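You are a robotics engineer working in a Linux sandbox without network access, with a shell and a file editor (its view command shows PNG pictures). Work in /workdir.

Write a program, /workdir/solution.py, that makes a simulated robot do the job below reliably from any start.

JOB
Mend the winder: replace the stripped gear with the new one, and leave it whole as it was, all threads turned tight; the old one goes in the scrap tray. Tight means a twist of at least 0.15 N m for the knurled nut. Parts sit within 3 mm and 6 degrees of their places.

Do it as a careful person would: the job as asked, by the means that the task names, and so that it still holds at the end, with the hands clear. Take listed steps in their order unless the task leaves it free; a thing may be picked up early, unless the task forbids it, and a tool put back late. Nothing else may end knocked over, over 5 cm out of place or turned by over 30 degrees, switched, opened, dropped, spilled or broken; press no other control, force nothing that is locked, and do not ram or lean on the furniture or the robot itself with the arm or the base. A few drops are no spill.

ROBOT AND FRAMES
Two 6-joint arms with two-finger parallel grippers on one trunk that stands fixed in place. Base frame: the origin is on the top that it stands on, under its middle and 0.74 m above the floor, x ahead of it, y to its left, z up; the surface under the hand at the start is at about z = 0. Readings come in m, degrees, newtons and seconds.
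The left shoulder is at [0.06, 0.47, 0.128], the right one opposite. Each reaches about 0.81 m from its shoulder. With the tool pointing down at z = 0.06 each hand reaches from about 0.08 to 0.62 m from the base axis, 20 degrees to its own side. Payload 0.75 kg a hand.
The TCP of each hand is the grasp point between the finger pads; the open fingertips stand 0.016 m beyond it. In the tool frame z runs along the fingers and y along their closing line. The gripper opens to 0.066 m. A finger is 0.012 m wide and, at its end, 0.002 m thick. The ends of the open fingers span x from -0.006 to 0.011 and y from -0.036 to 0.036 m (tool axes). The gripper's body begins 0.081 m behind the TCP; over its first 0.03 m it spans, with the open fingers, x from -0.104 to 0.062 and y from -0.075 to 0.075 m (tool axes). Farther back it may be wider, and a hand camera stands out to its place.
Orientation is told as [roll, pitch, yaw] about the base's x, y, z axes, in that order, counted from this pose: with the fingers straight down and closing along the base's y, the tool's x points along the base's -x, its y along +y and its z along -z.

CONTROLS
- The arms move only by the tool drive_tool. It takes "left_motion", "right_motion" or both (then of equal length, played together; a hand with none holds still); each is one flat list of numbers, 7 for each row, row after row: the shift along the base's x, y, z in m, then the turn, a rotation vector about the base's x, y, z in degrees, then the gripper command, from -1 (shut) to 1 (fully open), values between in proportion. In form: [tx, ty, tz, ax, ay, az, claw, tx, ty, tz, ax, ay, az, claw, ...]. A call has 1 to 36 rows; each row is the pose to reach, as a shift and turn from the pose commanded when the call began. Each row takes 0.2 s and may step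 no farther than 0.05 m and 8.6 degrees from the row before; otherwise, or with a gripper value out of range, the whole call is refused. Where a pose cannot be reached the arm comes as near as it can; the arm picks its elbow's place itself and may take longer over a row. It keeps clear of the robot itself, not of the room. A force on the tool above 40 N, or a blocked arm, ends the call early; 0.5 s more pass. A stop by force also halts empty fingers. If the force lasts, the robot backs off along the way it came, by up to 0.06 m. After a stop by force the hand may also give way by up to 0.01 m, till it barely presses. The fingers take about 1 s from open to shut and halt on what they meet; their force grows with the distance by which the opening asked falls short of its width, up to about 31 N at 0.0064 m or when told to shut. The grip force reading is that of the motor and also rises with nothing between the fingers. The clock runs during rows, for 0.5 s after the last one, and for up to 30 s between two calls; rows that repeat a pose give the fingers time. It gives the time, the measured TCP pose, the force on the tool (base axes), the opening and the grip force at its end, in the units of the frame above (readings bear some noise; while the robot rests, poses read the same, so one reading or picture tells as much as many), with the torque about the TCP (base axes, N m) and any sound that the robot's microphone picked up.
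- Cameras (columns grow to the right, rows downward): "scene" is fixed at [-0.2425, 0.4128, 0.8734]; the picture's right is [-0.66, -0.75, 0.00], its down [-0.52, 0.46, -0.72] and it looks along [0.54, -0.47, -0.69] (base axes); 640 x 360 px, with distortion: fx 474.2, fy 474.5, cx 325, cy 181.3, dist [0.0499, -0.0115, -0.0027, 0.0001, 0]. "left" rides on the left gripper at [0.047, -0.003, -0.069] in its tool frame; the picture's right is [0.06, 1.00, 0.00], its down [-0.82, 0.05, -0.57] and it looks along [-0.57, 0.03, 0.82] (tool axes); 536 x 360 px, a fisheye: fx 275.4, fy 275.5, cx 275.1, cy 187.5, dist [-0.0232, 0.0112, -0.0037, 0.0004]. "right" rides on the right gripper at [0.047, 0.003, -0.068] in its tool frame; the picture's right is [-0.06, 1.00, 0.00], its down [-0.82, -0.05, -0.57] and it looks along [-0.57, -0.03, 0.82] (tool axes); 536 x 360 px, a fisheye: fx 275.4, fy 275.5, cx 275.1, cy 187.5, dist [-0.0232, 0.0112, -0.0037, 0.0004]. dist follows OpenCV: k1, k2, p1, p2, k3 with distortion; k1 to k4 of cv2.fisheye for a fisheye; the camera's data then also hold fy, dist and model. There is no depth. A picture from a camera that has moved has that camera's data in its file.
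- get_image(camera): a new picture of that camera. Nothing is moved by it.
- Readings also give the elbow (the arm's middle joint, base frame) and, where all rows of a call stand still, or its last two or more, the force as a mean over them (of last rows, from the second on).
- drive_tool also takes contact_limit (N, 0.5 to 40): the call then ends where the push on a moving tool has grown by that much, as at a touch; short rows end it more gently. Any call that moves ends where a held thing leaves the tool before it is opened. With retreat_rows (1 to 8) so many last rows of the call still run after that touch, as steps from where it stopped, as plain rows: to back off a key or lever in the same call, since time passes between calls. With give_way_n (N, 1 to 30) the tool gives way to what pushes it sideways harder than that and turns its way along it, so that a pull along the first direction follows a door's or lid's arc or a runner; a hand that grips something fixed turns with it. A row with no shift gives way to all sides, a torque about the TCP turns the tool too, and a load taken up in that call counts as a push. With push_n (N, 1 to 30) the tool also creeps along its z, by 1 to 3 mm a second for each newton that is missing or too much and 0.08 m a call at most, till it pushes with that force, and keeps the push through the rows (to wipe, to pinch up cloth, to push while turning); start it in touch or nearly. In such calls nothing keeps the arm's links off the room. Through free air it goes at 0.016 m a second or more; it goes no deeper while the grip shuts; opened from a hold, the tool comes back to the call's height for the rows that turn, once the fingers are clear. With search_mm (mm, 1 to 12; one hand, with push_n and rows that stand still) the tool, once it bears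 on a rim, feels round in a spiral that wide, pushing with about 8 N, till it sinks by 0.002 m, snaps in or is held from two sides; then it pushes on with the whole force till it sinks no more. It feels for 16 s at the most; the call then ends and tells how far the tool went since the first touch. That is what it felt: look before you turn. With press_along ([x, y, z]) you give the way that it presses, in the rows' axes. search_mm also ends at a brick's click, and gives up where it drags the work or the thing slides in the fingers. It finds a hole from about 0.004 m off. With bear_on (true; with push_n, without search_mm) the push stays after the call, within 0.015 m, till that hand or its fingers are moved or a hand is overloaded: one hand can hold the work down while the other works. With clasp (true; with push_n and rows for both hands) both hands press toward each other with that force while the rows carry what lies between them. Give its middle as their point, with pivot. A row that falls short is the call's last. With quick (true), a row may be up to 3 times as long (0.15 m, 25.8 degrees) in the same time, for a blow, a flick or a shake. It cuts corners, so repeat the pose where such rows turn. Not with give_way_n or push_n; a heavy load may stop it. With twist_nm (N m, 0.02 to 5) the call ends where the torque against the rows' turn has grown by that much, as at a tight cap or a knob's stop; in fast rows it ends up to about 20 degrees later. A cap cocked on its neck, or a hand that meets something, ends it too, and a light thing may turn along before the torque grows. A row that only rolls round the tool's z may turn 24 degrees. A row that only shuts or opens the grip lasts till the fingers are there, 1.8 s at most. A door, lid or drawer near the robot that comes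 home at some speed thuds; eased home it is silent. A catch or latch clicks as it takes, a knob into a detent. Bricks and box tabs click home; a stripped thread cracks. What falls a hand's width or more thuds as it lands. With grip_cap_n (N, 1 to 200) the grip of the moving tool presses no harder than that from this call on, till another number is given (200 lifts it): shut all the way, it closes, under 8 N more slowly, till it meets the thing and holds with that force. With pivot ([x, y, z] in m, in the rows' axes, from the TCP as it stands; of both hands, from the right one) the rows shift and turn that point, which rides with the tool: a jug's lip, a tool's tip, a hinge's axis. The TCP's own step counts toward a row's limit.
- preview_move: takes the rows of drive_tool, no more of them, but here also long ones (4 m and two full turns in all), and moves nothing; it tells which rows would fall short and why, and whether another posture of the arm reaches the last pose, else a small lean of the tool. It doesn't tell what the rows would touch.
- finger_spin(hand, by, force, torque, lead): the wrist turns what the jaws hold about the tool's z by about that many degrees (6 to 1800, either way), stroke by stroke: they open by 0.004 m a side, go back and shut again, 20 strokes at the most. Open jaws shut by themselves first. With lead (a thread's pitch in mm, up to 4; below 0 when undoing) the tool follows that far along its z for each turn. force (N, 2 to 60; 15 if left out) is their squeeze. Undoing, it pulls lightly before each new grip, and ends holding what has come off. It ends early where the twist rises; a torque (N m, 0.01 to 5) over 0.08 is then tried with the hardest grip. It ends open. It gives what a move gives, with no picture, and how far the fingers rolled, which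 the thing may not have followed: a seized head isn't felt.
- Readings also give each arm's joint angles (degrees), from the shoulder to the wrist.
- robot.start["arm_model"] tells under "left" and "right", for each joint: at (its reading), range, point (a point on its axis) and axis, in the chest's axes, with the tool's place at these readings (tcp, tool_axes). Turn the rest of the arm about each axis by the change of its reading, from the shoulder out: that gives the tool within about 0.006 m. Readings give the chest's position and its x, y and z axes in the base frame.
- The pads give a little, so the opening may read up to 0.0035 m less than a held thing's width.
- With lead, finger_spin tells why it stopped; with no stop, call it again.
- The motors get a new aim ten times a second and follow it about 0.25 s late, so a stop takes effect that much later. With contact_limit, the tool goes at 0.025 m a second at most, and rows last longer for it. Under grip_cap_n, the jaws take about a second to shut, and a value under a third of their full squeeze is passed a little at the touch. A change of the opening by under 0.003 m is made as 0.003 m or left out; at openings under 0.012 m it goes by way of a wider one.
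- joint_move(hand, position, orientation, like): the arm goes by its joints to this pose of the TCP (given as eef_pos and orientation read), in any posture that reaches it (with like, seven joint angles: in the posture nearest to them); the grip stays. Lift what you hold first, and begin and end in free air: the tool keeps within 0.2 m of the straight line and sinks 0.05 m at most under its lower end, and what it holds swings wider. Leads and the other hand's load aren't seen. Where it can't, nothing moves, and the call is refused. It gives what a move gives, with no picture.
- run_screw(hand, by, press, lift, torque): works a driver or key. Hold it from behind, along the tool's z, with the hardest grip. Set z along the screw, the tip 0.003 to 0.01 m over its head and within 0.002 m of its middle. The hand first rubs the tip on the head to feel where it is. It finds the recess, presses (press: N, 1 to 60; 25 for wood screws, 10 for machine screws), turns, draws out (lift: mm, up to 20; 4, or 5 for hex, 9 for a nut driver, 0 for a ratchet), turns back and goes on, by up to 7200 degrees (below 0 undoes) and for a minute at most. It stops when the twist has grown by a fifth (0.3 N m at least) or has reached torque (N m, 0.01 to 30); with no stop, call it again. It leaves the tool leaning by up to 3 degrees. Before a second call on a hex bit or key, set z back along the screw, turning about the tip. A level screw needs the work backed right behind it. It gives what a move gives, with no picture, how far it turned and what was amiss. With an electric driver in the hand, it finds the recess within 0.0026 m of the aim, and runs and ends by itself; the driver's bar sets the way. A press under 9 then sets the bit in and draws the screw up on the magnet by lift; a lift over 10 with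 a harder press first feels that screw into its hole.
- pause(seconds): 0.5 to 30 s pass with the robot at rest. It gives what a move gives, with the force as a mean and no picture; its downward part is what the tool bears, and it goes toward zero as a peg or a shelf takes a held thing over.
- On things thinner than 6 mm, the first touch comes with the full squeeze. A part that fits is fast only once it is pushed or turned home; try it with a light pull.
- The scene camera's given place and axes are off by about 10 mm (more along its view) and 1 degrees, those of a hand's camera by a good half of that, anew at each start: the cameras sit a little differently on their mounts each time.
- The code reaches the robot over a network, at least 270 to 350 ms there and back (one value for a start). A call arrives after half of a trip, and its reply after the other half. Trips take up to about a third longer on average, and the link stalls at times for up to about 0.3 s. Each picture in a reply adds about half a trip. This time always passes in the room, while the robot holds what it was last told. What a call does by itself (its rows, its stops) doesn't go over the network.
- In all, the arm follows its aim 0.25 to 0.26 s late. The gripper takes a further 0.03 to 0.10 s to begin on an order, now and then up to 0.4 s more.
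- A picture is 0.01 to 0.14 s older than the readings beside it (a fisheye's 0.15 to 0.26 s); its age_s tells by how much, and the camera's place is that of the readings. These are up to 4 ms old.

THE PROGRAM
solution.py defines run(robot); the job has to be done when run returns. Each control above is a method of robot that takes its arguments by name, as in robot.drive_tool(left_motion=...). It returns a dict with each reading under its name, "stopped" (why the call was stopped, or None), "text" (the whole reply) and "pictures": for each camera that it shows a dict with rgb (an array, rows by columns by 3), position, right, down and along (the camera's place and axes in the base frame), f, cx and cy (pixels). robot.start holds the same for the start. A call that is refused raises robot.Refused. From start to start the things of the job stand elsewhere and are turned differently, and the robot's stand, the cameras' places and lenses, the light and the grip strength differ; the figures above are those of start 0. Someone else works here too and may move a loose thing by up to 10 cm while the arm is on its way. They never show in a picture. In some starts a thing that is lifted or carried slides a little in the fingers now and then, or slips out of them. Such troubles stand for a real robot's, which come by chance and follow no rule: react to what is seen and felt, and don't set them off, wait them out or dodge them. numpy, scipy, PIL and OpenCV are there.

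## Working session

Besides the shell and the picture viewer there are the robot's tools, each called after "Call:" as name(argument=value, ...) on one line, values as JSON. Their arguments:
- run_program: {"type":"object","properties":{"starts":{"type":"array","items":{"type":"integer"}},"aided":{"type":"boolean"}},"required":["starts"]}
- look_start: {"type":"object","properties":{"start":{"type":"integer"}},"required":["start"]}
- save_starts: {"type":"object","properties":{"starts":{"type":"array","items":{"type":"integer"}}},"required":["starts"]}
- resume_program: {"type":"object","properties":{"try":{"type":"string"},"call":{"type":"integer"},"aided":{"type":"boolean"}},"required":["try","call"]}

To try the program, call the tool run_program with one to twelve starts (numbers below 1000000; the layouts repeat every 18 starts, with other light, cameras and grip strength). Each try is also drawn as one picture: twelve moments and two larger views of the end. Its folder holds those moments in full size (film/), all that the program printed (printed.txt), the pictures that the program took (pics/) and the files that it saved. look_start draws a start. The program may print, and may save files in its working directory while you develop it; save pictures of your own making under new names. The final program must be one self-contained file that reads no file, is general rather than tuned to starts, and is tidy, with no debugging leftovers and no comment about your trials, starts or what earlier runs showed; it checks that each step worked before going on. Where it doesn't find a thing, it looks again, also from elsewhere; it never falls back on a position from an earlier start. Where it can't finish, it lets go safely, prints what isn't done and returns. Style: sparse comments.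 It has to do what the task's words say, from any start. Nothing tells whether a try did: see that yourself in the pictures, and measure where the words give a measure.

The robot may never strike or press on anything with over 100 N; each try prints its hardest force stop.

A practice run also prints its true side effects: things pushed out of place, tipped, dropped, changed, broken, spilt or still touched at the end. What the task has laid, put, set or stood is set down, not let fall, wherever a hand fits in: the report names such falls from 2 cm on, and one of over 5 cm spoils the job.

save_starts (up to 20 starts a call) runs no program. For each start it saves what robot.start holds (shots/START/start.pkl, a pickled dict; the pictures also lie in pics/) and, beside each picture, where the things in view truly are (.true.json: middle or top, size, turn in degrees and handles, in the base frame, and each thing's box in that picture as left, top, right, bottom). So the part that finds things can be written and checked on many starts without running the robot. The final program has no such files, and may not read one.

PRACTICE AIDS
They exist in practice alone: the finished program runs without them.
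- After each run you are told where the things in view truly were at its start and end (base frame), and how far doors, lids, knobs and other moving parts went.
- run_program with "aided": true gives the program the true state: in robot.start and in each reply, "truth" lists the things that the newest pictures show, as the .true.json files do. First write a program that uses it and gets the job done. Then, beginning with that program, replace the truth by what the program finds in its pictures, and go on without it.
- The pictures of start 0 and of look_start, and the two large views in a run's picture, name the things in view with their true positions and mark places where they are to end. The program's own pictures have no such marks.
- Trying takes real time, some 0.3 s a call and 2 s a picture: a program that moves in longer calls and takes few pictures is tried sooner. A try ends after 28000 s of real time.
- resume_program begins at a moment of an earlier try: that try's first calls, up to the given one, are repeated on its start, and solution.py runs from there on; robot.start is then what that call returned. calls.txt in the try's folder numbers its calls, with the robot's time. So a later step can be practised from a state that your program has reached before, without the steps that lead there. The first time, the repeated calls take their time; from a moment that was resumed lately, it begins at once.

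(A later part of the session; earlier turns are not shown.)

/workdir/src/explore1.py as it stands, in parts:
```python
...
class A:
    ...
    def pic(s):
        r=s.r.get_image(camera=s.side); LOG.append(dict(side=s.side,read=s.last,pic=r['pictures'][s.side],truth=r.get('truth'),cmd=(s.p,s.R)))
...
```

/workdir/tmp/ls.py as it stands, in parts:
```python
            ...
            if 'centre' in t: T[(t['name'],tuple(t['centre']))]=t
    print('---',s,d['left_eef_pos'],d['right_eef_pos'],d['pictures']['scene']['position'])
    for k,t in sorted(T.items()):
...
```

View /workdir/tmp/a.png

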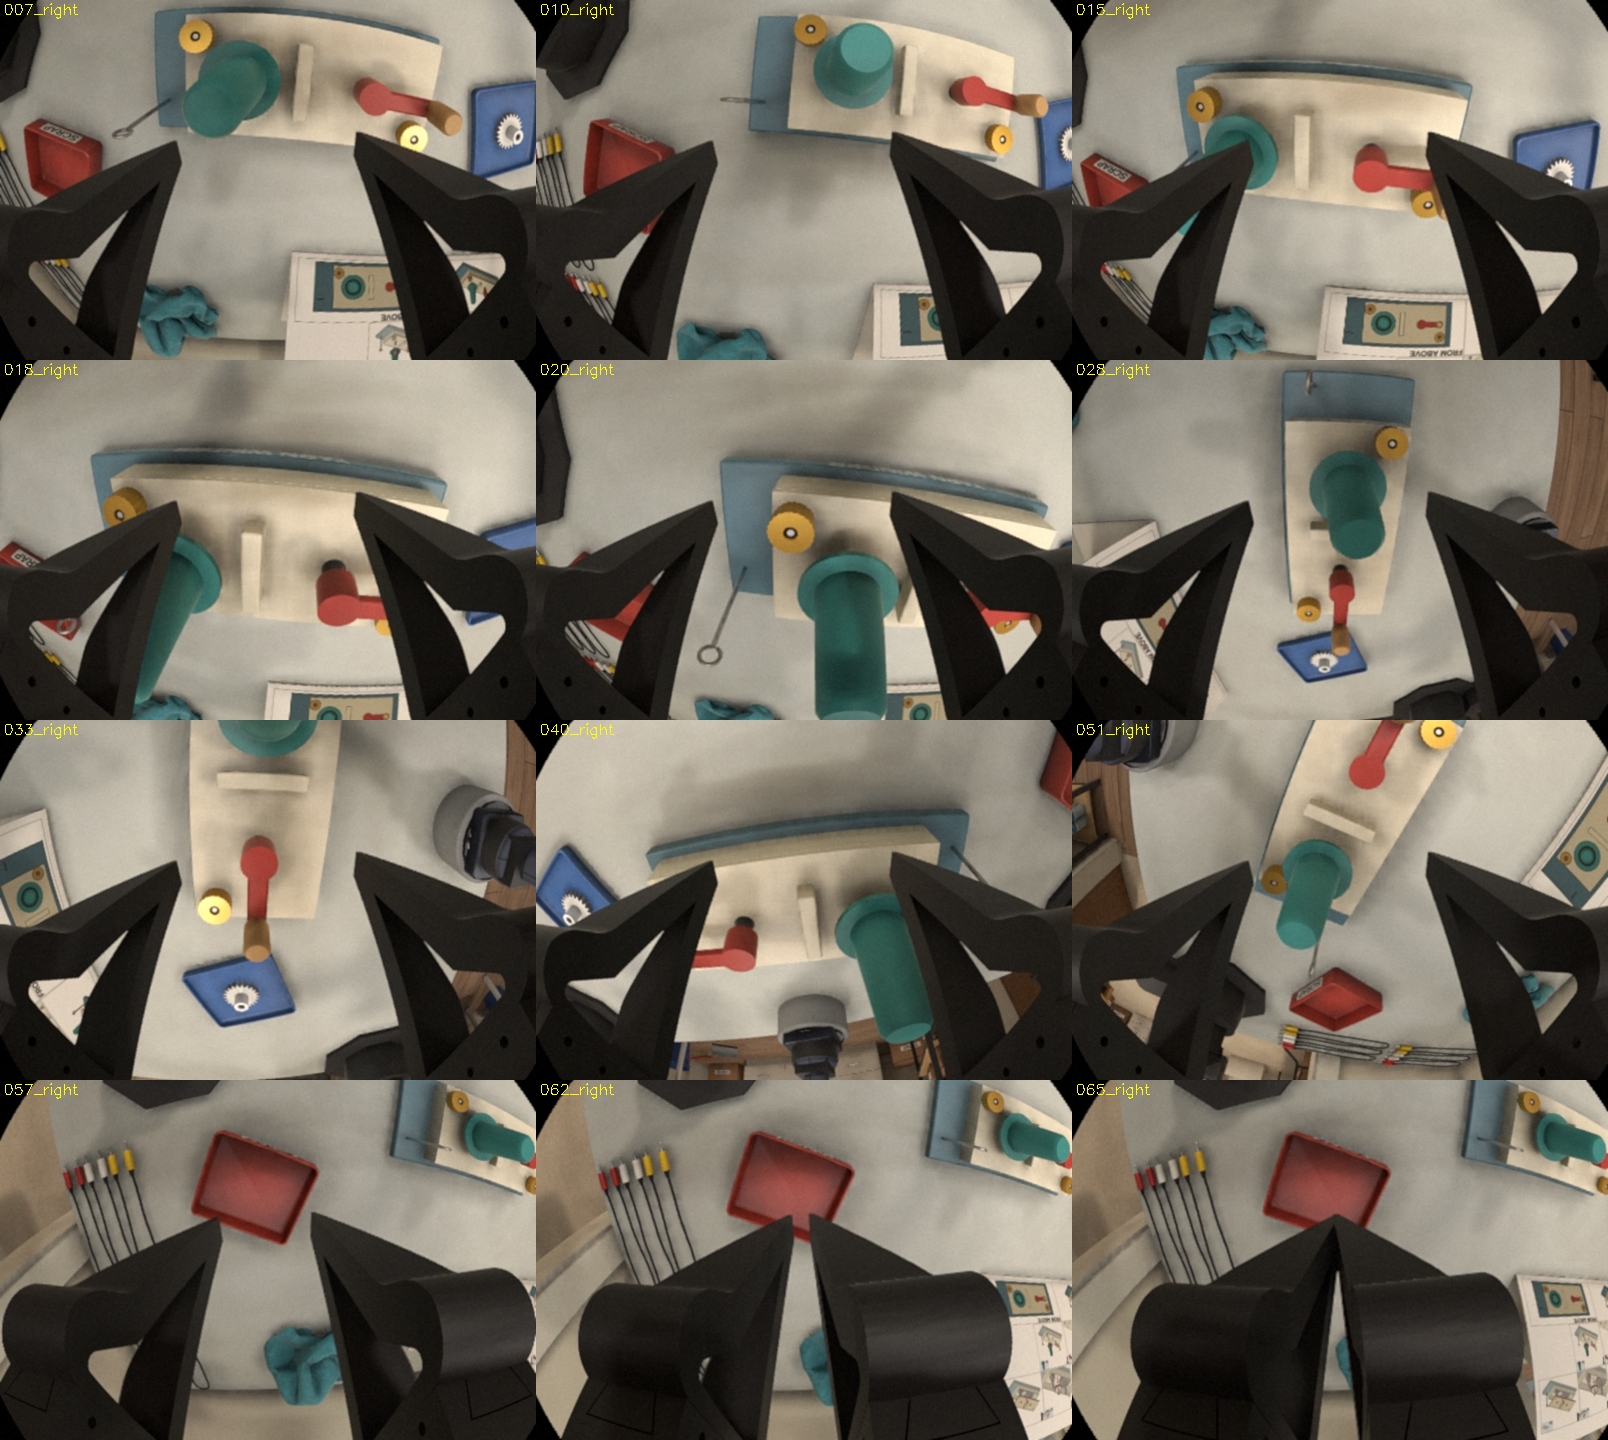

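```bash
cd /workdir; cat > tmp/crop.py <<'E'
import sys,cv2,numpy as np
# crop.py out cols scale file x0 y0 x1 y1 ...
out=sys.argv[1];cols=int(sys.argv[2]);sc=float(sys.argv[3]);a=sys.argv[4:]
ims=[]
for i in range(0,len(a),5):
    im=cv2.imread(a[i]);x0,y0,x1,y1=map(int,a[i+1:i+5])
    im=cv2.resize(im[y0:y1,x0:x1],None,fx=sc,fy=sc,interpolation=cv2.INTER_CUBIC)
    for x in range((x0+19)//20*20,x1,20): cv2.putText(im,str(x),(int((x-x0+.5)*sc)-8,18),0,0.35,(0,255,255),1);cv2.line(im,(int((x-x0+.5)*sc),0),(int((x-x0+.5)*sc),6),(0,255,255))
    for y in range((y0+19)//20*20,y1,20): cv2.putText(im,str(y),(8,int((y-y0+.5)*sc)+4),0,0.35,(0,255,255),1);cv2.line(im,(0,int((y-y0+.5)*sc)),(6,int((y-y0+.5)*sc)),(0,255,255))
    ims.append(im)
h=max(i.shape[0] for i in ims);w=max(i.shape[1] for i in ims)
ims=[cv2.copyMakeBorder(i,0,h-i.shape[0],0,w-i.shape[1],0) for i in ims]
while len(ims)%cols: ims.append(np.zeros_like(ims[0]))
cv2.imwrite(out,np.vstack([np.hstack(ims[i:i+cols]) for i in range(0,len(ims),cols)]))
E
P=runs/004_start10/pics; python3 tmp/crop.py tmp/a.png 2 3.6 $P/020_right.png 160 90 380 260 $P/018_right.png 220 80 440 280 runs/003_start3/pics/020_left.png 130 30 350 220 runs/003_start3/pics/018_left.png 200 80 420 260
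```

```text
(no output)
```

View /workdir/tmp/a.png

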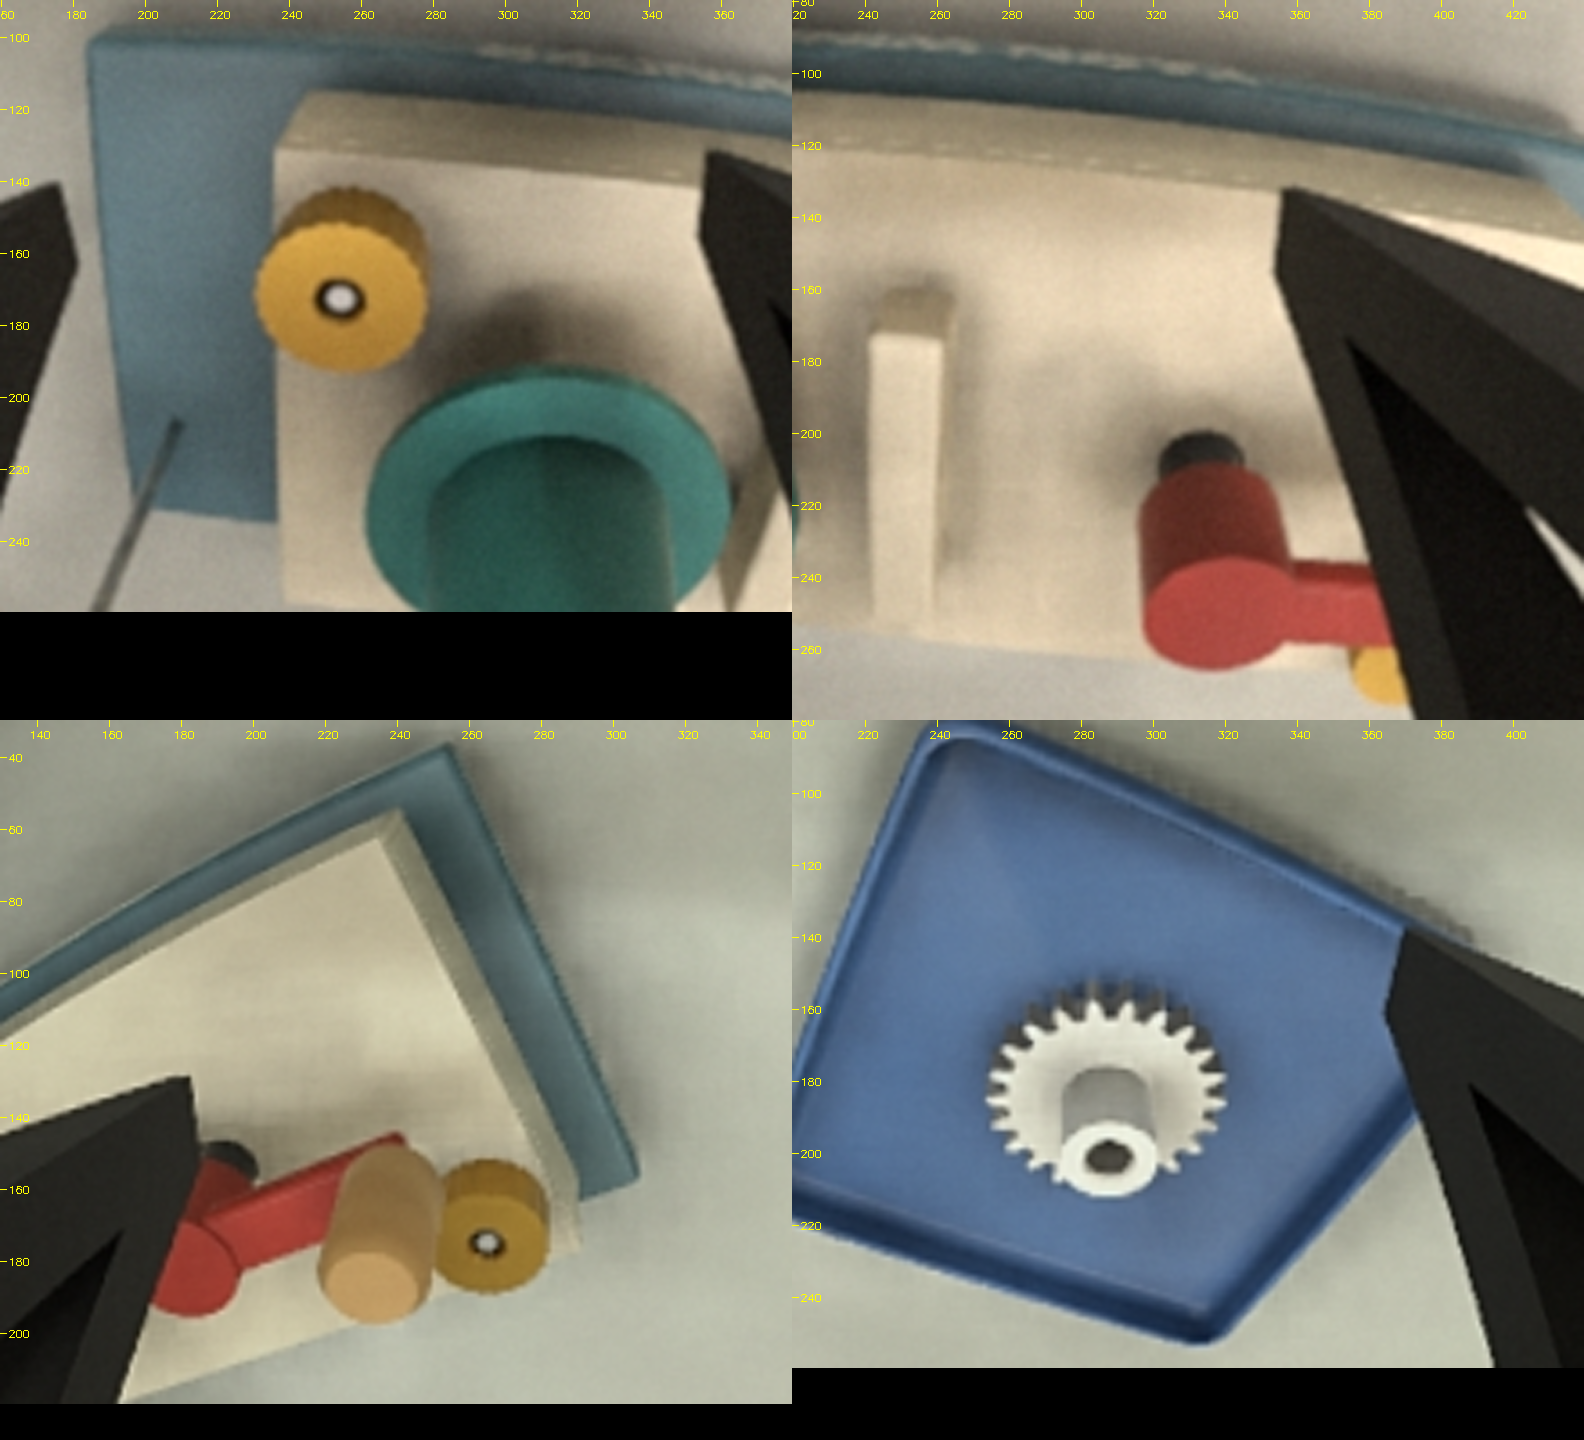

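```bash
cd /workdir; cat > src/a_geom.py <<'E'
"""Mend the yarn winder: strip it down, swap the middle gear, and build it up again."""
import cv2
import numpy as np
from scipy.ndimage import map_coordinates
from scipy.optimize import least_squares
from scipy.spatial.transform import Rotation

MM = 0.001
DEG = np.pi / 180
UP = np.array([0.0, 0.0, 1.0])
TOOL_DOWN = np.diag([-1.0, 1.0, -1.0])


class Trouble(Exception):
    """A step could not be finished."""


# ---------------------------------------------------------------- poses

def pose(p=(0, 0, 0), R=None):
    T = np.eye(4)
    T[:3, 3] = p
    if R is not None:
        T[:3, :3] = R
    return T


def turn(v):
    return cv2.Rodrigues(np.array(v, float))[0]


def rotvec(R):
    return Rotation.from_matrix(R[:3, :3]).as_rotvec()


def flat(x=0.0, y=0.0, z=0.0, yaw=0.0):
    return pose((x, y, z), turn(UP * yaw))


def hand_pose(p, yaw):
    return pose(p, turn(UP * yaw) @ TOOL_DOWN)


def inv(T):
    return pose(-T[:3, :3].T @ T[:3, 3], T[:3, :3].T)


def apply(T, P):
    return np.asarray(P, float) @ T[:3, :3].T + T[:3, 3]


def shifted(T, d):
    return pose(T[:3, 3] + d, T[:3, :3])


def nudged(T, x):
    """Shift by x[:3] and turn by x[3:] about the pose's own origin, in the outer axes."""
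    return pose(T[:3, 3] + x[:3], turn(x[3:6]) @ T[:3, :3])


def gap_between(A, B):
    return np.r_[A[:3, 3] - B[:3, 3], rotvec(A[:3, :3] @ B[:3, :3].T)]


def wrap(a, period=2 * np.pi):
    return (a + period / 2) % period - period / 2


def yaw_of(T):
    return np.arctan2(T[1, 0] - T[0, 1], T[0, 0] + T[1, 1])


def hand_yaw(T):
    return yaw_of(T[:3, :3] @ TOOL_DOWN)


def tilt_of(T):
    return np.arccos(min(1.0, abs(T[2, 2])))


def unit(v):
    return v / np.maximum(np.linalg.norm(v, axis=-1, keepdims=True), 1e-12)


def norm(v):
    return float(np.linalg.norm(v))


# ---------------------------------------------------------------- solids

class Box:
    def __init__(self, colour, lo, hi, edges=True):
        self.colour, self.edges = colour, edges
        self.lo, self.hi = np.array(lo) * MM, np.array(hi) * MM

    def hit(self, eye, rays):
        step = 1 / np.where(np.abs(rays) < 1e-12, 1e-12, rays)
        a, b = (self.lo - eye) * step, (self.hi - eye) * step
        enter = np.minimum(a, b)
        t = enter.max(1)
        return np.where((t < np.maximum(a, b).min(1)) & (t > 0), t, np.inf), enter.argmax(1) == 2

    def point(self, c):
        return self.lo + c * (self.hi - self.lo)

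    def outline(self, eye, spacing):
        spots, ways = [], []
        for k in range(3):
            n = max(1, int((self.hi[k] - self.lo[k]) / spacing))
            for a, b in ((0, 0), (0, 1), (1, 0), (1, 1)):
                c = np.zeros((n, 3))
                c[:, k], c[:, k - 1], c[:, k - 2] = (np.arange(n) + 0.5) / n, a, b
                spots.append(c)
                ways.append(np.tile(np.eye(3)[k], (n, 1)))
        return np.vstack(spots), np.vstack(ways)


class Round:
    """An upright cylinder or cut cone."""

    def __init__(self, colour, x, y, z0, z1, r0, r1=None, edges=True):
        self.colour, self.edges = colour, edges
        self.at = np.array([x, y]) * MM
        self.z0, self.z1, self.r0, self.r1 = z0 * MM, z1 * MM, r0 * MM, (r0 if r1 is None else r1) * MM
        self.slope = (self.r1 - self.r0) / (self.z1 - self.z0)

    def hit(self, eye, rays):
        o, dz = eye[:2] - self.at, np.where(np.abs(rays[:, 2]) < 1e-12, 1e-12, rays[:, 2])
        r = self.r0 + self.slope * (eye[2] - self.z0)
        a = rays[:, 0] ** 2 + rays[:, 1] ** 2 - (self.slope * dz) ** 2
        a = np.where(np.abs(a) < 1e-12, 1e-12, a)
        b = rays[:, :2] @ o - r * self.slope * dz
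        disc = b * b - a * (o @ o - r * r)
        t = (-b - np.sqrt(np.maximum(disc, 0))) / a
        z = eye[2] + t * dz
        side = np.where((disc > 0) & (t > 0) & (z > self.z0) & (z < self.z1), t, np.inf)
        level, radius = (self.z1, self.r1) if eye[2] > self.z0 else (self.z0, self.r0)
        t = (level - eye[2]) / dz
        cap = np.where((t > 0) & (((o + t[:, None] * rays[:, :2]) ** 2).sum(1) < radius ** 2), t, np.inf)
        return np.minimum(side, cap), cap < side

    def point(self, c):
        r = self.r0 + (self.r1 - self.r0) * c[:, 2:]
        return np.hstack([self.at + r * c[:, :2], self.z0 + (self.z1 - self.z0) * c[:, 2:]])

    def outline(self, eye, spacing):
        spots, ways = [], []
        for level, radius in ((0, self.r0), (1, self.r1)):
            n = max(10, int(9 * radius / spacing))
            a = np.arange(n) * 2 * np.pi / n
            spots.append(np.c_[np.cos(a), np.sin(a), np.full(n, level)])
            ways.append(np.c_[-np.sin(a), np.cos(a), np.zeros(n)])
        o = eye[:2] - self.at
        k = (self.r0 + self.slope * (eye[2] - self.z0)) / max(norm(o), 1e-9)
        n = int(1.4 * (self.z1 - self.z0) / spacing)
        if abs(k) < 1 and n:
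            for a in np.arctan2(o[1], o[0]) + np.array([-1, 1]) * np.arccos(k):
                spots.append(np.c_[np.full(n, np.cos(a)), np.full(n, np.sin(a)), (np.arange(n) + 0.5) / n])
                ways.append(np.tile(unit(np.array([self.slope * np.cos(a), self.slope * np.sin(a), 1])), (n, 1)))
        return np.vstack(spots), np.vstack(ways)

E
cat > tmp/colstat.py <<'E'
import cv2,numpy as np
def s(f,pts):
    im=cv2.imread(f)[...,::-1].astype(float)
    out=[]
    for n,(x,y) in pts:
        c=im[y-1:y+2,x-1:x+2].reshape(-1,3).mean(0)
        if n=='table':t=c
        l=np.log((c+8)/(t+8))
        print(n,c.round(),'u %.2f v %.2f l %.2f'%(l[0]-l[1],l[2]-l[1],l.mean()))
s('runs/004_start10/pics/020_right.png',[('table',(170,110)),('shadow',(300,94)),('base',(210,150)),('basesh',(300,110)),('side',(300,127)),('cream',(300,150)),('creamsh',(310,183)),('gold',(254,185)),('goldside',(255,147)),('cone',(310,203)),('coneside',(310,240)),('finger',(370,160))])
s('runs/003_start3/pics/020_left.png',[('table',(330,80)),('shadow',(275,70)),('base',(275,110)),('basesh',(255,80)),('side',(260,100)),('cream',(220,100)),('gold',(264,183)),('goldside',(265,156)),('wood',(233,185)),('woodside',(235,165)),('red',(183,183)),('shaft',(193,152)),('finger',(160,150))])
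s('runs/003_start3/pics/018_left.png',[('table',(400,100)),('tray',(300,130)),('gear',(286,170)),('hub',(286,185)),('hubtop',(296,201))])
E
python3 tmp/colstat.py
```

```text
table [164. 159. 145.] u 0.00 v 0.00 l 0.00
shadow [100.  96.  88.] u 0.00 v 0.00 l -0.47
base [101. 121. 125.] u -0.20 v 0.12 l -0.29
basesh [56. 65. 65.] u -0.16 v 0.09 l -0.85
side [103.  93.  74.] u 0.07 v -0.11 l -0.52
cream [182. 170. 146.] u 0.04 v -0.05 l 0.06
creamsh [74. 65. 52.] u 0.08 v -0.12 l -0.83
gold [171. 127.  53.] u 0.26 v -0.70 l -0.36
goldside [106.  78.  35.] u 0.25 v -0.60 l -0.78
cone [ 60. 110. 103.] u -0.58 v 0.03 l -0.53
coneside [38. 75. 64.] u -0.62 v -0.05 l -0.92
finger [32. 31. 26.] u 0.01 v -0.05 l -1.47
table [183. 185. 167.] u 0.00 v 0.00 l 0.00
shadow [104. 104.  93.] u 0.01 v -0.01 l -0.54
base [80. 97. 97.] u -0.16 v 0.10 l -0.63
basesh [57. 69. 64.] u -0.15 v 0.03 l -0.96
side [127. 126. 105.] u 0.02 v -0.07 l -0.38
cream [201. 194. 165.] u 0.04 v -0.06 l 0.04
gold [145. 113.  45.] u 0.24 v -0.72 l -0.63
goldside [126.  93.  35.] u 0.29 v -0.76 l -0.80
wood [192. 156. 100.] u 0.21 v -0.32 l -0.20
woodside [134. 106.  63.] u 0.24 v -0.38 l -0.58
red [152.  58.  47.] u 0.90 v -0.08 l -0.80
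shaft [50. 37. 31.] u 0.26 v -0.04 l -1.39
finger [37. 37. 32.] u 0.01 v -0.01 l -1.46
table [164. 166. 147.] u 0.00 v 0.00 l 0.00
tray [ 92. 120. 156.] u -0.24 v 0.36 l -0.27
gear [216. 216. 198.] u 0.01 v 0.03 l 0.27
hub [144. 144. 134.] u 0.01 v 0.04 l -0.12
hubtop [225. 226. 211.] u 0.00 v 0.04 l 0.31
```

```bash
cd /workdir; cat > tmp/trk.py <<'E'
import sys; sys.path.insert(0,'/workdir/src')
from a_geom import *
TABLE, CREAM, SLATE, GREEN, GOLD, WOOD, RED, DARK, WHITE, BLUE = range(10)
PAINT = np.array([
    [0.00, 0.00, -0.10, 0.030, 0.035, 0.40],
    [0.05, -0.08, -0.10, 0.035, 0.040, 0.45],
    [-0.19, 0.11, -0.50, 0.070, 0.060, 0.40],
    [-0.60, 0.00, -0.70, 0.180, 0.090, 0.40],
    [0.22, -0.68, -0.40, 0.120, 0.160, 0.50],
    [0.22, -0.35, -0.35, 0.060, 0.080, 0.35],
    [0.85, -0.05, -0.80, 0.220, 0.100, 0.40],
    [0.00, 0.00, -1.35, 0.100, 0.100, 0.30],
    [0.00, 0.03, 0.15, 0.030, 0.035, 0.25],
    [-0.28, 0.38, -0.40, 0.100, 0.120, 0.40]])
def tone(rgb):
    l=np.log(rgb+8)
    return np.stack([l[...,0]-l[...,1],l[...,2]-l[...,1],l.mean(-1)],-1)
class View:
    def __init__(s,pic):
        s.rgb=pic['rgb'].astype(np.float32)
        s.f=np.array([pic['f'],pic['fy']]);s.c=np.array([pic['cx'],pic['cy']]);s.k=np.array(pic['dist'],float)
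        s.fisheye=pic['model']=='fisheye'
        u,_,vt=np.linalg.svd(np.array([pic['right'],pic['down'],pic['along']]).T)
        s.told=pose(pic['position'],u@vt)
        t=tone(cv2.GaussianBlur(s.rgb,(0,0),1.0))
        part=t[::3,::3].reshape(-1,3); part=part[part[:,2]>np.percentile(part[:,2],90)-0.6]
        ref=np.median(part,0)
        for _ in range(5): ref=np.median(part[np.linalg.norm(part[:,:2]-ref[:2],axis=1)<0.05],0)
        s.ref=ref
        s.tone=t-ref
        s.free=cv2.erode((cv2.morphologyEx((s.tone[...,2]>-1.15).astype(np.uint8),cv2.MORPH_CLOSE,np.ones((25,25),np.uint8))),np.ones((7,7),np.uint8))
    def odds(s,t):
        lp=-0.5*(((t[...,None,:]-PAINT[:,:3])/PAINT[:,3:])**2).sum(-1)
        return np.maximum(lp,-10)
    def project(s,P):
        r=np.maximum(np.hypot(P[:,0],P[:,1]),1e-9)
        a=np.arctan2(r,P[:,2]);a2=a*a;k=s.k
        a=a*(1+a2*(k[0]+a2*(k[1]+a2*(k[2]+a2*k[3]))))
        return s.c+s.f*P[:,:2]*(a/r)[:,None]
    def rays(s,uv):
        m=(uv-s.c)/s.f;d=np.maximum(np.linalg.norm(m,axis=1),1e-9);a=d;k=s.k
        for _ in range(4):
            a2=a*a;a=d/(1+a2*(k[0]+a2*(k[1]+a2*(k[2]+a2*k[3]))))
        return np.c_[m*(np.sin(a)/d)[:,None],np.cos(a)]
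    def sees(s,uv):
        h,w=s.free.shape;x,y=np.round(uv).astype(int).T
        ok=(x>3)&(x<w-4)&(y>3)&(y<h-4)
        return ok&(s.free[np.clip(y,0,h-1),np.clip(x,0,w-1)]>0)
def read(img,uv):
    return cv2.remap(img,uv[...,0].astype(np.float32),uv[...,1].astype(np.float32),cv2.INTER_CUBIC,borderMode=cv2.BORDER_REPLICATE)
def cast(cam,rays,scene):
    rays=rays@cam[:3,:3].T
    depth=np.where(rays[:,2]<-1e-6,-cam[2,3]/np.minimum(rays[:,2],-1e-6),9.0)
    colour=np.full(len(rays),TABLE);top=np.ones(len(rays),bool)
    for T,solids in scene:
        eye,way=apply(inv(T),cam[:3,3]),rays@T[:3,:3]
        for so in solids:
            t,cap=so.hit(eye,way);near=t<depth
            depth[near],colour[near],top[near]=t[near],so.colour,cap[near]
    return depth,colour,top
def edges(view,cam,scene,spacing=3*MM):
    out=[]
    for i,(T,solids) in enumerate(scene):
        M=inv(cam)@T;eye=inv(M)[:3,3]
        for j,so in enumerate(solids):
            if not so.edges: continue
            c,w=so.outline(eye,spacing);P=so.point(c)
            out.append(np.c_[np.full(len(c),i),np.full(len(c),j),c,P,apply(M,P),w@M[:3,:3].T])
    E=np.vstack(out)
    uv=view.project(E[:,8:11]);ok=view.sees(uv);E,uv=E[ok],uv[ok]
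    way=view.project(E[:,8:11]+1e-4*E[:,11:14])-uv
    n=unit(way)@np.array([[0,1],[-1,0]])
    offs=np.array([-3,-0.6,0,0.6,3])
    d,col,top=[a.reshape(-1,5) for a in cast(cam,view.rays((uv[:,None]+offs[:,None]*n[:,None]).reshape(-1,2)),scene)]
    dist=np.linalg.norm(E[:,8:11],axis=1)
    ok=(d[:,2]>dist-0.7*MM)&(col[:,0]==col[:,1])&(col[:,3]==col[:,4])&view.sees(uv+4*n)&view.sees(uv-4*n)
    crease=(col[:,1]==col[:,3])&(top[:,0]==top[:,1])&(top[:,3]==top[:,4])&(top[:,1]!=top[:,3])
    ok&=(col[:,1]!=col[:,3])|crease
    return E[ok],uv[ok],n[ok],col[ok][:,[1,3]],top[ok][:,[1,3]]
def seek(view,uv,n,col,top,reach):
    s=np.arange(-reach-3,reach+3.1,0.5);t=n@np.array([[0,1],[-1,0]])
    at=uv[:,None]+s[:,None]*n[:,None]
    rgb=sum(read(view.rgb,at+k*t[:,None]) for k in(-1.2,0,1.2))/3
    rgb=np.maximum(rgb,0)
    m=len(s)-12
    A=sum(rgb[:,k:k+m] for k in(0,1,2,3))/4;B=sum(rgb[:,k:k+m] for k in(9,10,11,12))/4
    tA,tB=tone(A)-view.ref,tone(B)-view.ref
    pa,pb=PAINT[col[:,0]],PAINT[col[:,1]]
    want=(pb[:,:3]-pa[:,:3])
    same=col[:,0]==col[:,1]
    want[:,2]+=0.4*(top[:,1].astype(float)-top[:,0])
    var=pa[:,3:]**2+pb[:,3:]**2
    w=want/var; w/=(w*want).sum(1,keepdims=True)
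    w[same]=want[same]/0.16
    step=((tB-tA)*w[:,None]).sum(-1)
    miss=(((tA-pa[:,None,:3])/pa[:,None,3:])**2).sum(-1)+(((tB-pb[:,None,:3])/pb[:,None,3:])**2).sum(-1)
    grad=((rgb[:,7:7+m]+rgb[:,8:8+m]-rgb[:,5:5+m]-rgb[:,4:4+m])*unit(B-A)).sum(-1)/3
    peak=np.zeros_like(grad,bool);peak[:,1:-1]=(grad[:,1:-1]>=grad[:,:-2])&(grad[:,1:-1]>grad[:,2:])
    ss=s[6:-6]
    score=np.minimum(step,1.2)*np.exp(-miss/40-0.3*(ss/reach)**2)*(peak&(grad>3))*grad/(grad+6)
    k=score.argmax(1).clip(1,m-2);i=np.arange(len(k))
    a,b,c=grad[i,k-1],grad[i,k],grad[i,k+1]
    return ss[k]+0.25*(a-c)/np.minimum(a-2*b+c,-1e-6),score[i,k]>0.15,b
def fit(view,cam,scene,reaches=(10,7,4,2.5,2.5),sig=np.array([.02]*3+[.1]*3)):
    x=np.zeros(6)
    for reach in reaches:
        E,uv,n,col,top=edges(view,nudged(cam,x),scene)
        off,ok,g=seek(view,uv,n,col,top,reach)
        P=apply(nudged(cam,x),E[ok,8:11]);aim=(uv+off[:,None]*n)[ok];nn=n[ok]
        f=lambda x:((view.project(apply(inv(nudged(cam,x)),P))-aim)*nn).sum(1)
        for _ in range(5):
            r=f(x);J=np.array([(f(x+1e-5*e)-r)/1e-5 for e in np.eye(6)]).T
            w=1/(1+(r/(0.25*reach))**2)
            x=x-np.linalg.solve((J.T*w)@J+np.diag(sig**-2.),(J.T*w)@r+x/sig**2)
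    return nudged(cam,x),dict(E=E[ok],aim=aim,n=nn,r=f(x),uv=uv,ok=ok,col=col[ok],g=g[ok])
def coarse(view,cam,scene,span=40):
    h,w=view.free.shape
    uv=np.mgrid[-40:w+40:4,-40:h+40:4].reshape(2,-1).T.astype(float)
    d,col,_=cast(cam,view.rays(uv),scene)
    P=(view.rays(uv)*d[:,None])[col!=TABLE];col=col[col!=TABLE]
    lp=view.odds(view.tone);p=np.exp(lp);p/=p.sum(-1,keepdims=True)
    p=cv2.GaussianBlur((p*view.free[...,None]).astype(np.float32),(0,0),2)
    wt=1/np.sqrt(np.bincount(col)[col])
    best=[]
    for a in np.arange(-7,7.1,1):
      for b in np.arange(-7,7.1,1):
       for c in (-4,0,4):
        R=turn(np.array([a,b,c])*DEG)
        q=np.round(view.project(P@R)).astype(int);ok=(q[:,0]>=0)&(q[:,0]<w)&(q[:,1]>=0)&(q[:,1]<h)
        best.append(((p[q[ok,1],q[ok,0],col[ok]]*wt[ok]).sum(),a,b,c))
    b=max(best)
    return cam@pose(R=turn(np.array(b[1:])*DEG))
def draw(view,info,sc=2):
    im=cv2.resize(view.rgb.astype(np.uint8)[...,::-1],None,fx=sc,fy=sc,interpolation=cv2.INTER_CUBIC).copy()
    for p,o in zip(info['uv'],info['ok']):
        if not o: cv2.circle(im,tuple(np.round((p+.5)*sc-.5).astype(int)),1,(255,0,255),-1)
    for a,n,r in zip(info['aim'],info['n'],info['r']):
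        p=a+r*n
        cv2.circle(im,tuple(np.round((p+.5)*sc-.5).astype(int)),1,(0,255,0) if abs(r)<0.7 else (0,0,255),-1)
    return im
E
cat > tmp/geo1.py <<'E'
from trk import *
import pickle
G=dict(bh=12,bx=135,by=60,x0=-120,x1=90,cy=51.5,ct=49,ax=77,ay=-33,nx=-105,ny=34,nr=13,nt=63,gx=41,fr=30,f1=60,c0=20,c1=15,kx=-55,h1=84,hr=12,sr=7,ox=-100,o0=84,o1=115,orr=9,rx0=-5,rx1=5,ry=30,rt=66,a0=78,aw=7,h0=64,f0=56,c2=150)
def model(g):
    g=type('g',(),g)
    return [(np.eye(4),[Box(SLATE,(-g.bx,-g.by,0),(g.bx,g.by,g.bh)),Box(CREAM,(g.x0,-g.cy,g.bh),(g.x1,g.cy,g.ct)),
      Box(CREAM,(g.rx0,-g.ry,g.ct),(g.rx1,g.ry,g.rt)),
      Round(GOLD,g.ax,g.ay,g.ct,g.nt,g.nr),Round(GOLD,g.nx,g.ny,g.ct,g.nt,g.nr),
      Round(GREEN,g.gx,0,g.f0,g.f1,g.fr),Round(GREEN,g.gx,0,g.f1,g.c2,g.c0,g.c1),
      Round(DARK,g.kx,0,g.ct,g.h0,g.sr),Round(RED,g.kx,0,g.h0,g.h1,g.hr),Box(RED,(g.ox,-g.aw,g.a0),(g.kx,g.aw,g.h1)),Round(WOOD,g.ox,0,g.o0,g.o1,g.orr)])]
def refine(G,model,views,cams,fixed,rounds,prior=6.):
    keys=[k for k in G if k not in fixed];G0=dict(G)
    for reaches in rounds:
        infos=[]
        for i,v in enumerate(views):
            cams[i],inf=fit(v,cams[i],model(G,i),reaches);infos.append(inf)
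        def res(G,i,cam):
            inf=infos[i];E=inf['E'];sc=model(G,i);P=np.zeros((len(E),3))
            for a,(T,ss) in enumerate(sc):
                for b,so in enumerate(ss):
                    m=(E[:,0]==a)&(E[:,1]==b)
                    if m.any():P[m]=apply(T,so.point(E[m,2:5]))
            return ((views[i].project(apply(inv(cam),P))-inf['aim'])*inf['n']).sum(1)
        for it in range(3):
            H=np.eye(len(keys))/prior**2;b=np.array([G[k]-G0[k] for k in keys])/prior**2;back=[]
            for i in range(len(views)):
                r=res(G,i,cams[i]);w=1/(1+(r/(0.25*reaches[-1]))**2)
                Jg=np.array([(res({**G,k:G[k]+.01},i,cams[i])-r)/.01 for k in keys]).T
                Jc=np.array([(res(G,i,nudged(cams[i],1e-5*e))-r)/1e-5 for e in np.eye(6)]).T
                C=np.linalg.inv((Jc.T*w)@Jc+np.eye(6));B=(Jg.T*w)@Jc
                H+=(Jg.T*w)@Jg-B@C@B.T;b+=(Jg.T*w)@r-B@C@((Jc.T*w)@r);back.append((C,B,(Jc.T*w)@r))
            d=-np.linalg.solve(H,b)
            for k,x in zip(keys,d):G[k]+=x
            for i,(C,B,bc) in enumerate(back):cams[i]=nudged(cams[i],-C@(bc+B.T@d))
        print('med res',np.round([np.median(abs(i['r'])) for i in infos],2))
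    sd=np.sqrt(np.diag(np.linalg.inv(H)))*0.5
    print(' '.join('%s=%.2f(%.2f)'%(k,G[k],s) for k,s in zip(keys,sd)))
    return infos
if __name__=='__main__':
    D=pickle.load(open('runs/004_start10/log.pkl','rb'))
    W=flat(0.223,-0.065,0,-100*DEG)
    views=[View(l['pic']) for l in D['log'][:19]]
    cams=[coarse(v,inv(W)@v.told,model(G)) for v in views]
    infos=refine(G,lambda g,i:model(g),views,cams,['bx','by','f0','h0'],[(10,7,5),(7,5),(5,4),(4,3),(3,2.5),(2.5,)])
    for v,c in zip(views,cams):
        e=gap_between(W@c,v.told);print(np.round(e[:3]*1000,1),np.round(e[3:]/DEG,2))
    ims=[draw(views[i],infos[i],2)[:560,100:900] for i in (2,5,6,14)]
    cv2.imwrite('tmp/a.png',np.vstack([np.hstack(ims[:2]),np.hstack(ims[2:])]))
    pickle.dump((G,cams),open('tmp/geo1.pkl','wb'))
E
time PYTHONPATH=tmp python3 tmp/geo1.py
```

```text
Traceback (most recent call last):
  File "/workdir/tmp/geo1.py", line 1, in <module>
    from trk import *
  File "/workdir/tmp/trk.py", line 2, in <module>
    from a_geom import *
  File "/workdir/src/a_geom.py", line 2, in <module>
    import cv2
ModuleNotFoundError: No module named 'cv2'

real	0m0.058s
user	0m0.043s
sys	0m0.008s
```

View /workdir/tmp/a.png

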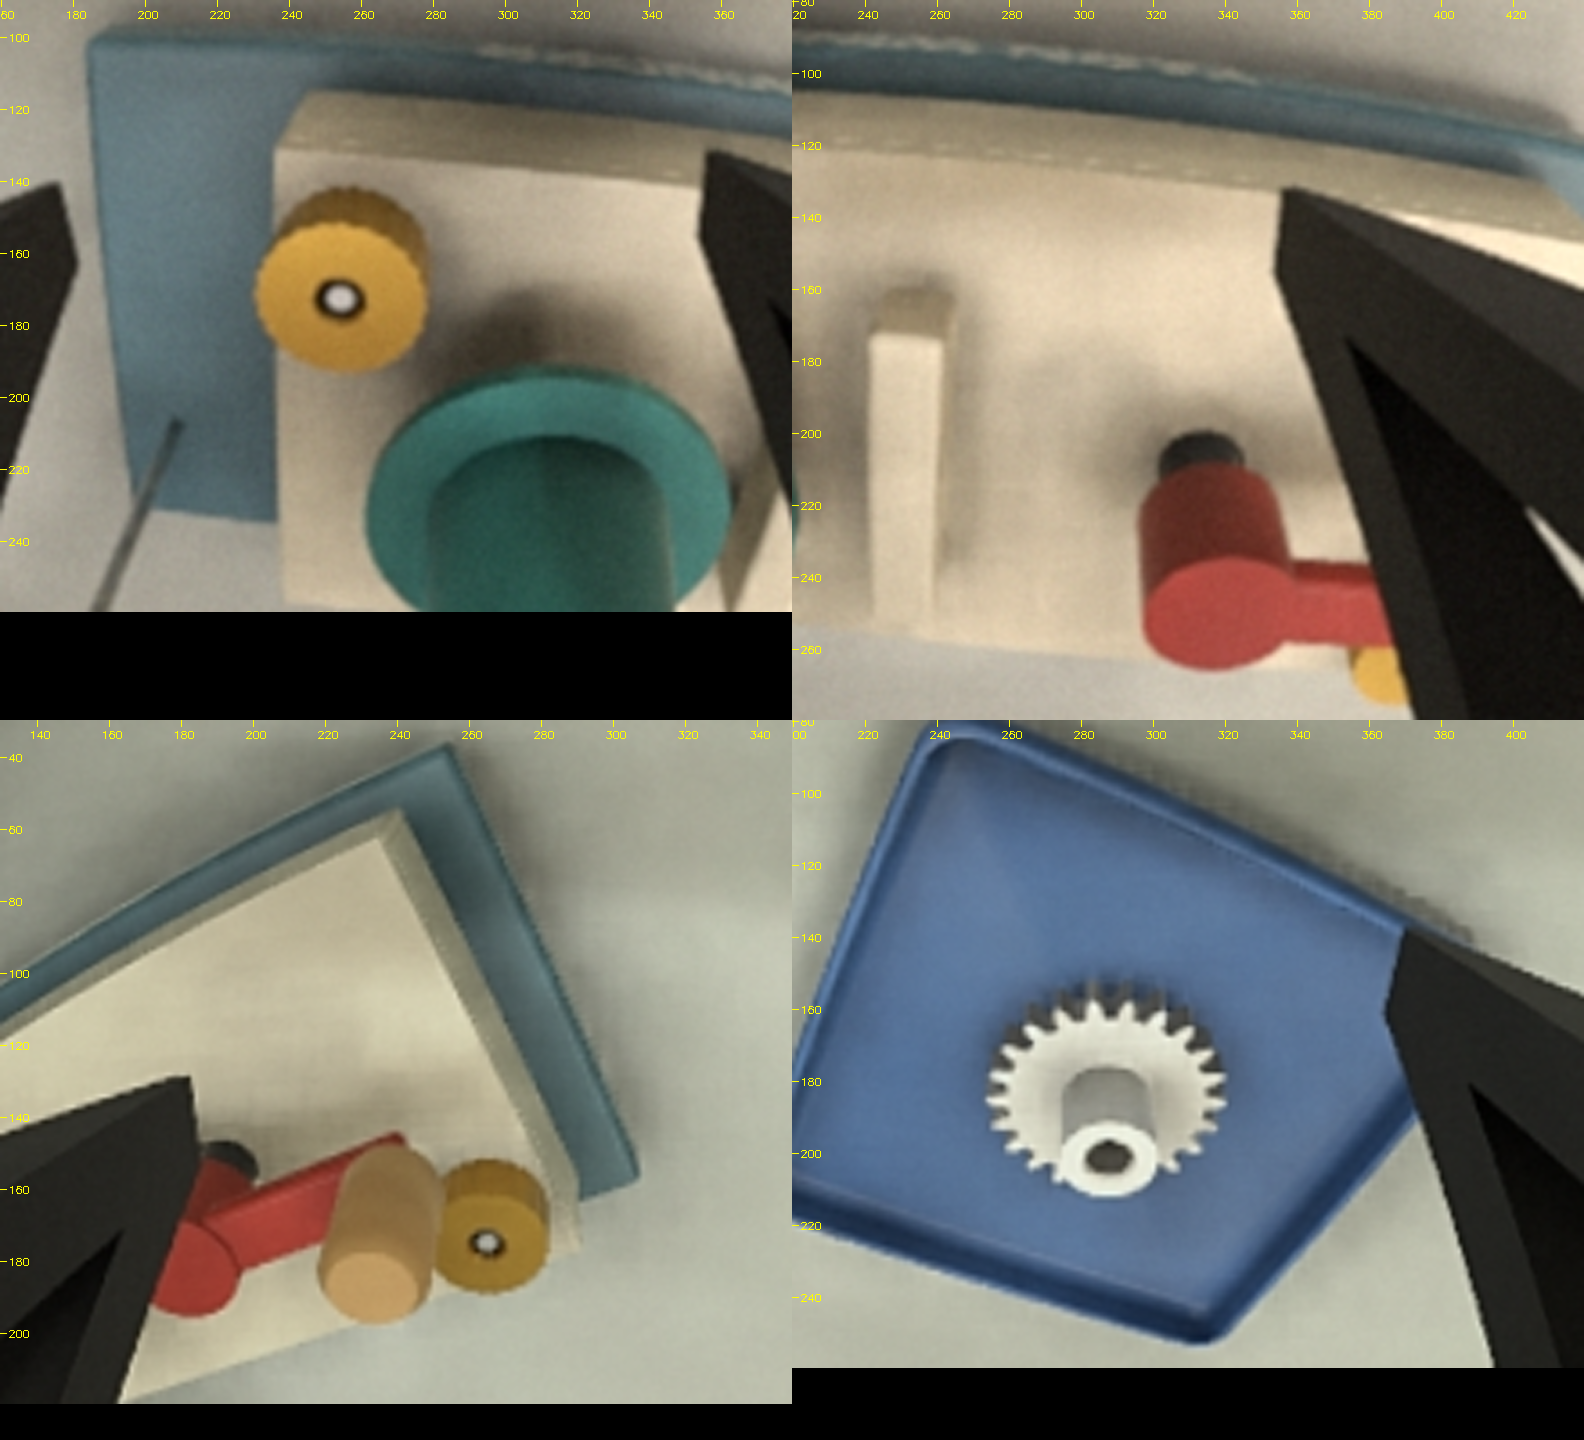

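```bash
cd /workdir; time python3 tmp/geo1.py
```

```text
med res [0.36 0.39 0.38 0.68 0.63 0.95 0.76 0.57 0.35 0.48 0.45 0.27 0.73 0.66
 0.78 0.65 0.4  0.51 0.76]
med res [0.21 0.29 0.23 0.27 0.32 0.51 0.47 0.41 0.3  0.32 0.28 0.2  0.33 0.28
 0.37 0.31 0.28 0.19 0.35]
med res [0.19 0.24 0.19 0.24 0.27 0.36 0.29 0.34 0.21 0.27 0.2  0.18 0.26 0.26
 0.37 0.27 0.29 0.2  0.29]
med res [0.17 0.22 0.16 0.21 0.24 0.28 0.23 0.27 0.17 0.24 0.19 0.17 0.23 0.21
 0.33 0.23 0.28 0.18 0.21]
med res [0.15 0.19 0.15 0.19 0.22 0.2  0.18 0.23 0.15 0.21 0.19 0.17 0.21 0.18
 0.25 0.19 0.27 0.18 0.21]
med res [0.14 0.17 0.14 0.17 0.23 0.18 0.15 0.22 0.15 0.19 0.2  0.17 0.2  0.16
 0.19 0.16 0.27 0.16 0.19]
bh=15.24(0.11) x0=-122.47(0.08) x1=90.28(0.04) cy=52.17(0.02) ct=46.67(0.10) ax=77.16(0.05) ay=-33.35(0.03) nx=-107.38(0.08) ny=33.44(0.03) nr=13.19(0.02) nt=60.60(0.11) gx=40.70(0.05) fr=30.21(0.02) f1=71.80(0.11) c0=19.95(0.03) c1=14.40(0.02) kx=-56.62(0.07) h1=83.88(0.11) hr=12.01(0.02) sr=7.63(0.05) ox=-105.19(0.12) o0=84.48(0.19) o1=115.28(0.17) orr=8.77(0.03) rx0=-11.56(0.08) rx1=-0.61(0.07) ry=29.87(0.06) rt=62.94(0.17) a0=77.50(0.17) aw=6.77(0.03) c2=152.49(0.15)
[ 6.8 -2.  11.1] [-2.37  3.12 -2.34]
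[ 7.  -1.9 10.8] [-2.35  3.15 -2.48]
[ 9.7 -2.5 12.9] [-1.65  3.91 -1.64]
[11.8 -2.3 13.1] [-2.43  3.62 -1.03]
[ 9.5 -1.2 11.5] [-2.74  3.36 -2.48]
[ 8.4 -1.3 10.1] [-2.78  2.94 -2.92]
[ 7.6 -1.8  9.5] [-2.8   3.04 -3.14]
[ 8.2 -3.3 11. ] [-2.67  3.3  -2.58]
[ 2.4 -6.3 10.7] [-1.71  3.23 -2.47]
[  1.9 -10.8   9.3] [-1.55  3.59 -2.44]
[ 1.3 -8.  12.1] [-2.47  3.05 -2.31]
[ 2.5 -9.5 11.3] [-2.14  3.02 -2.35]
[  4.3 -13.4   7.8] [-1.46  3.57 -2.3 ]
[  8.3 -14.3   6.8] [-1.57  3.64 -2.19]
[  8.6 -14.2   6. ] [-1.56  3.65 -2.6 ]
[  8.8 -14.3   6.8] [-1.67  3.68 -2.26]
[ 1.7 -7.8 11.3] [-1.74  3.2  -2.29]
[10.2 -1.8  9.5] [-2.58  3.26 -2.34]
[14.6 -5.3  8. ] [-2.45  3.4  -2.1 ]
real	0m14.974s
user	0m14.171s
sys	0m0.650s
```

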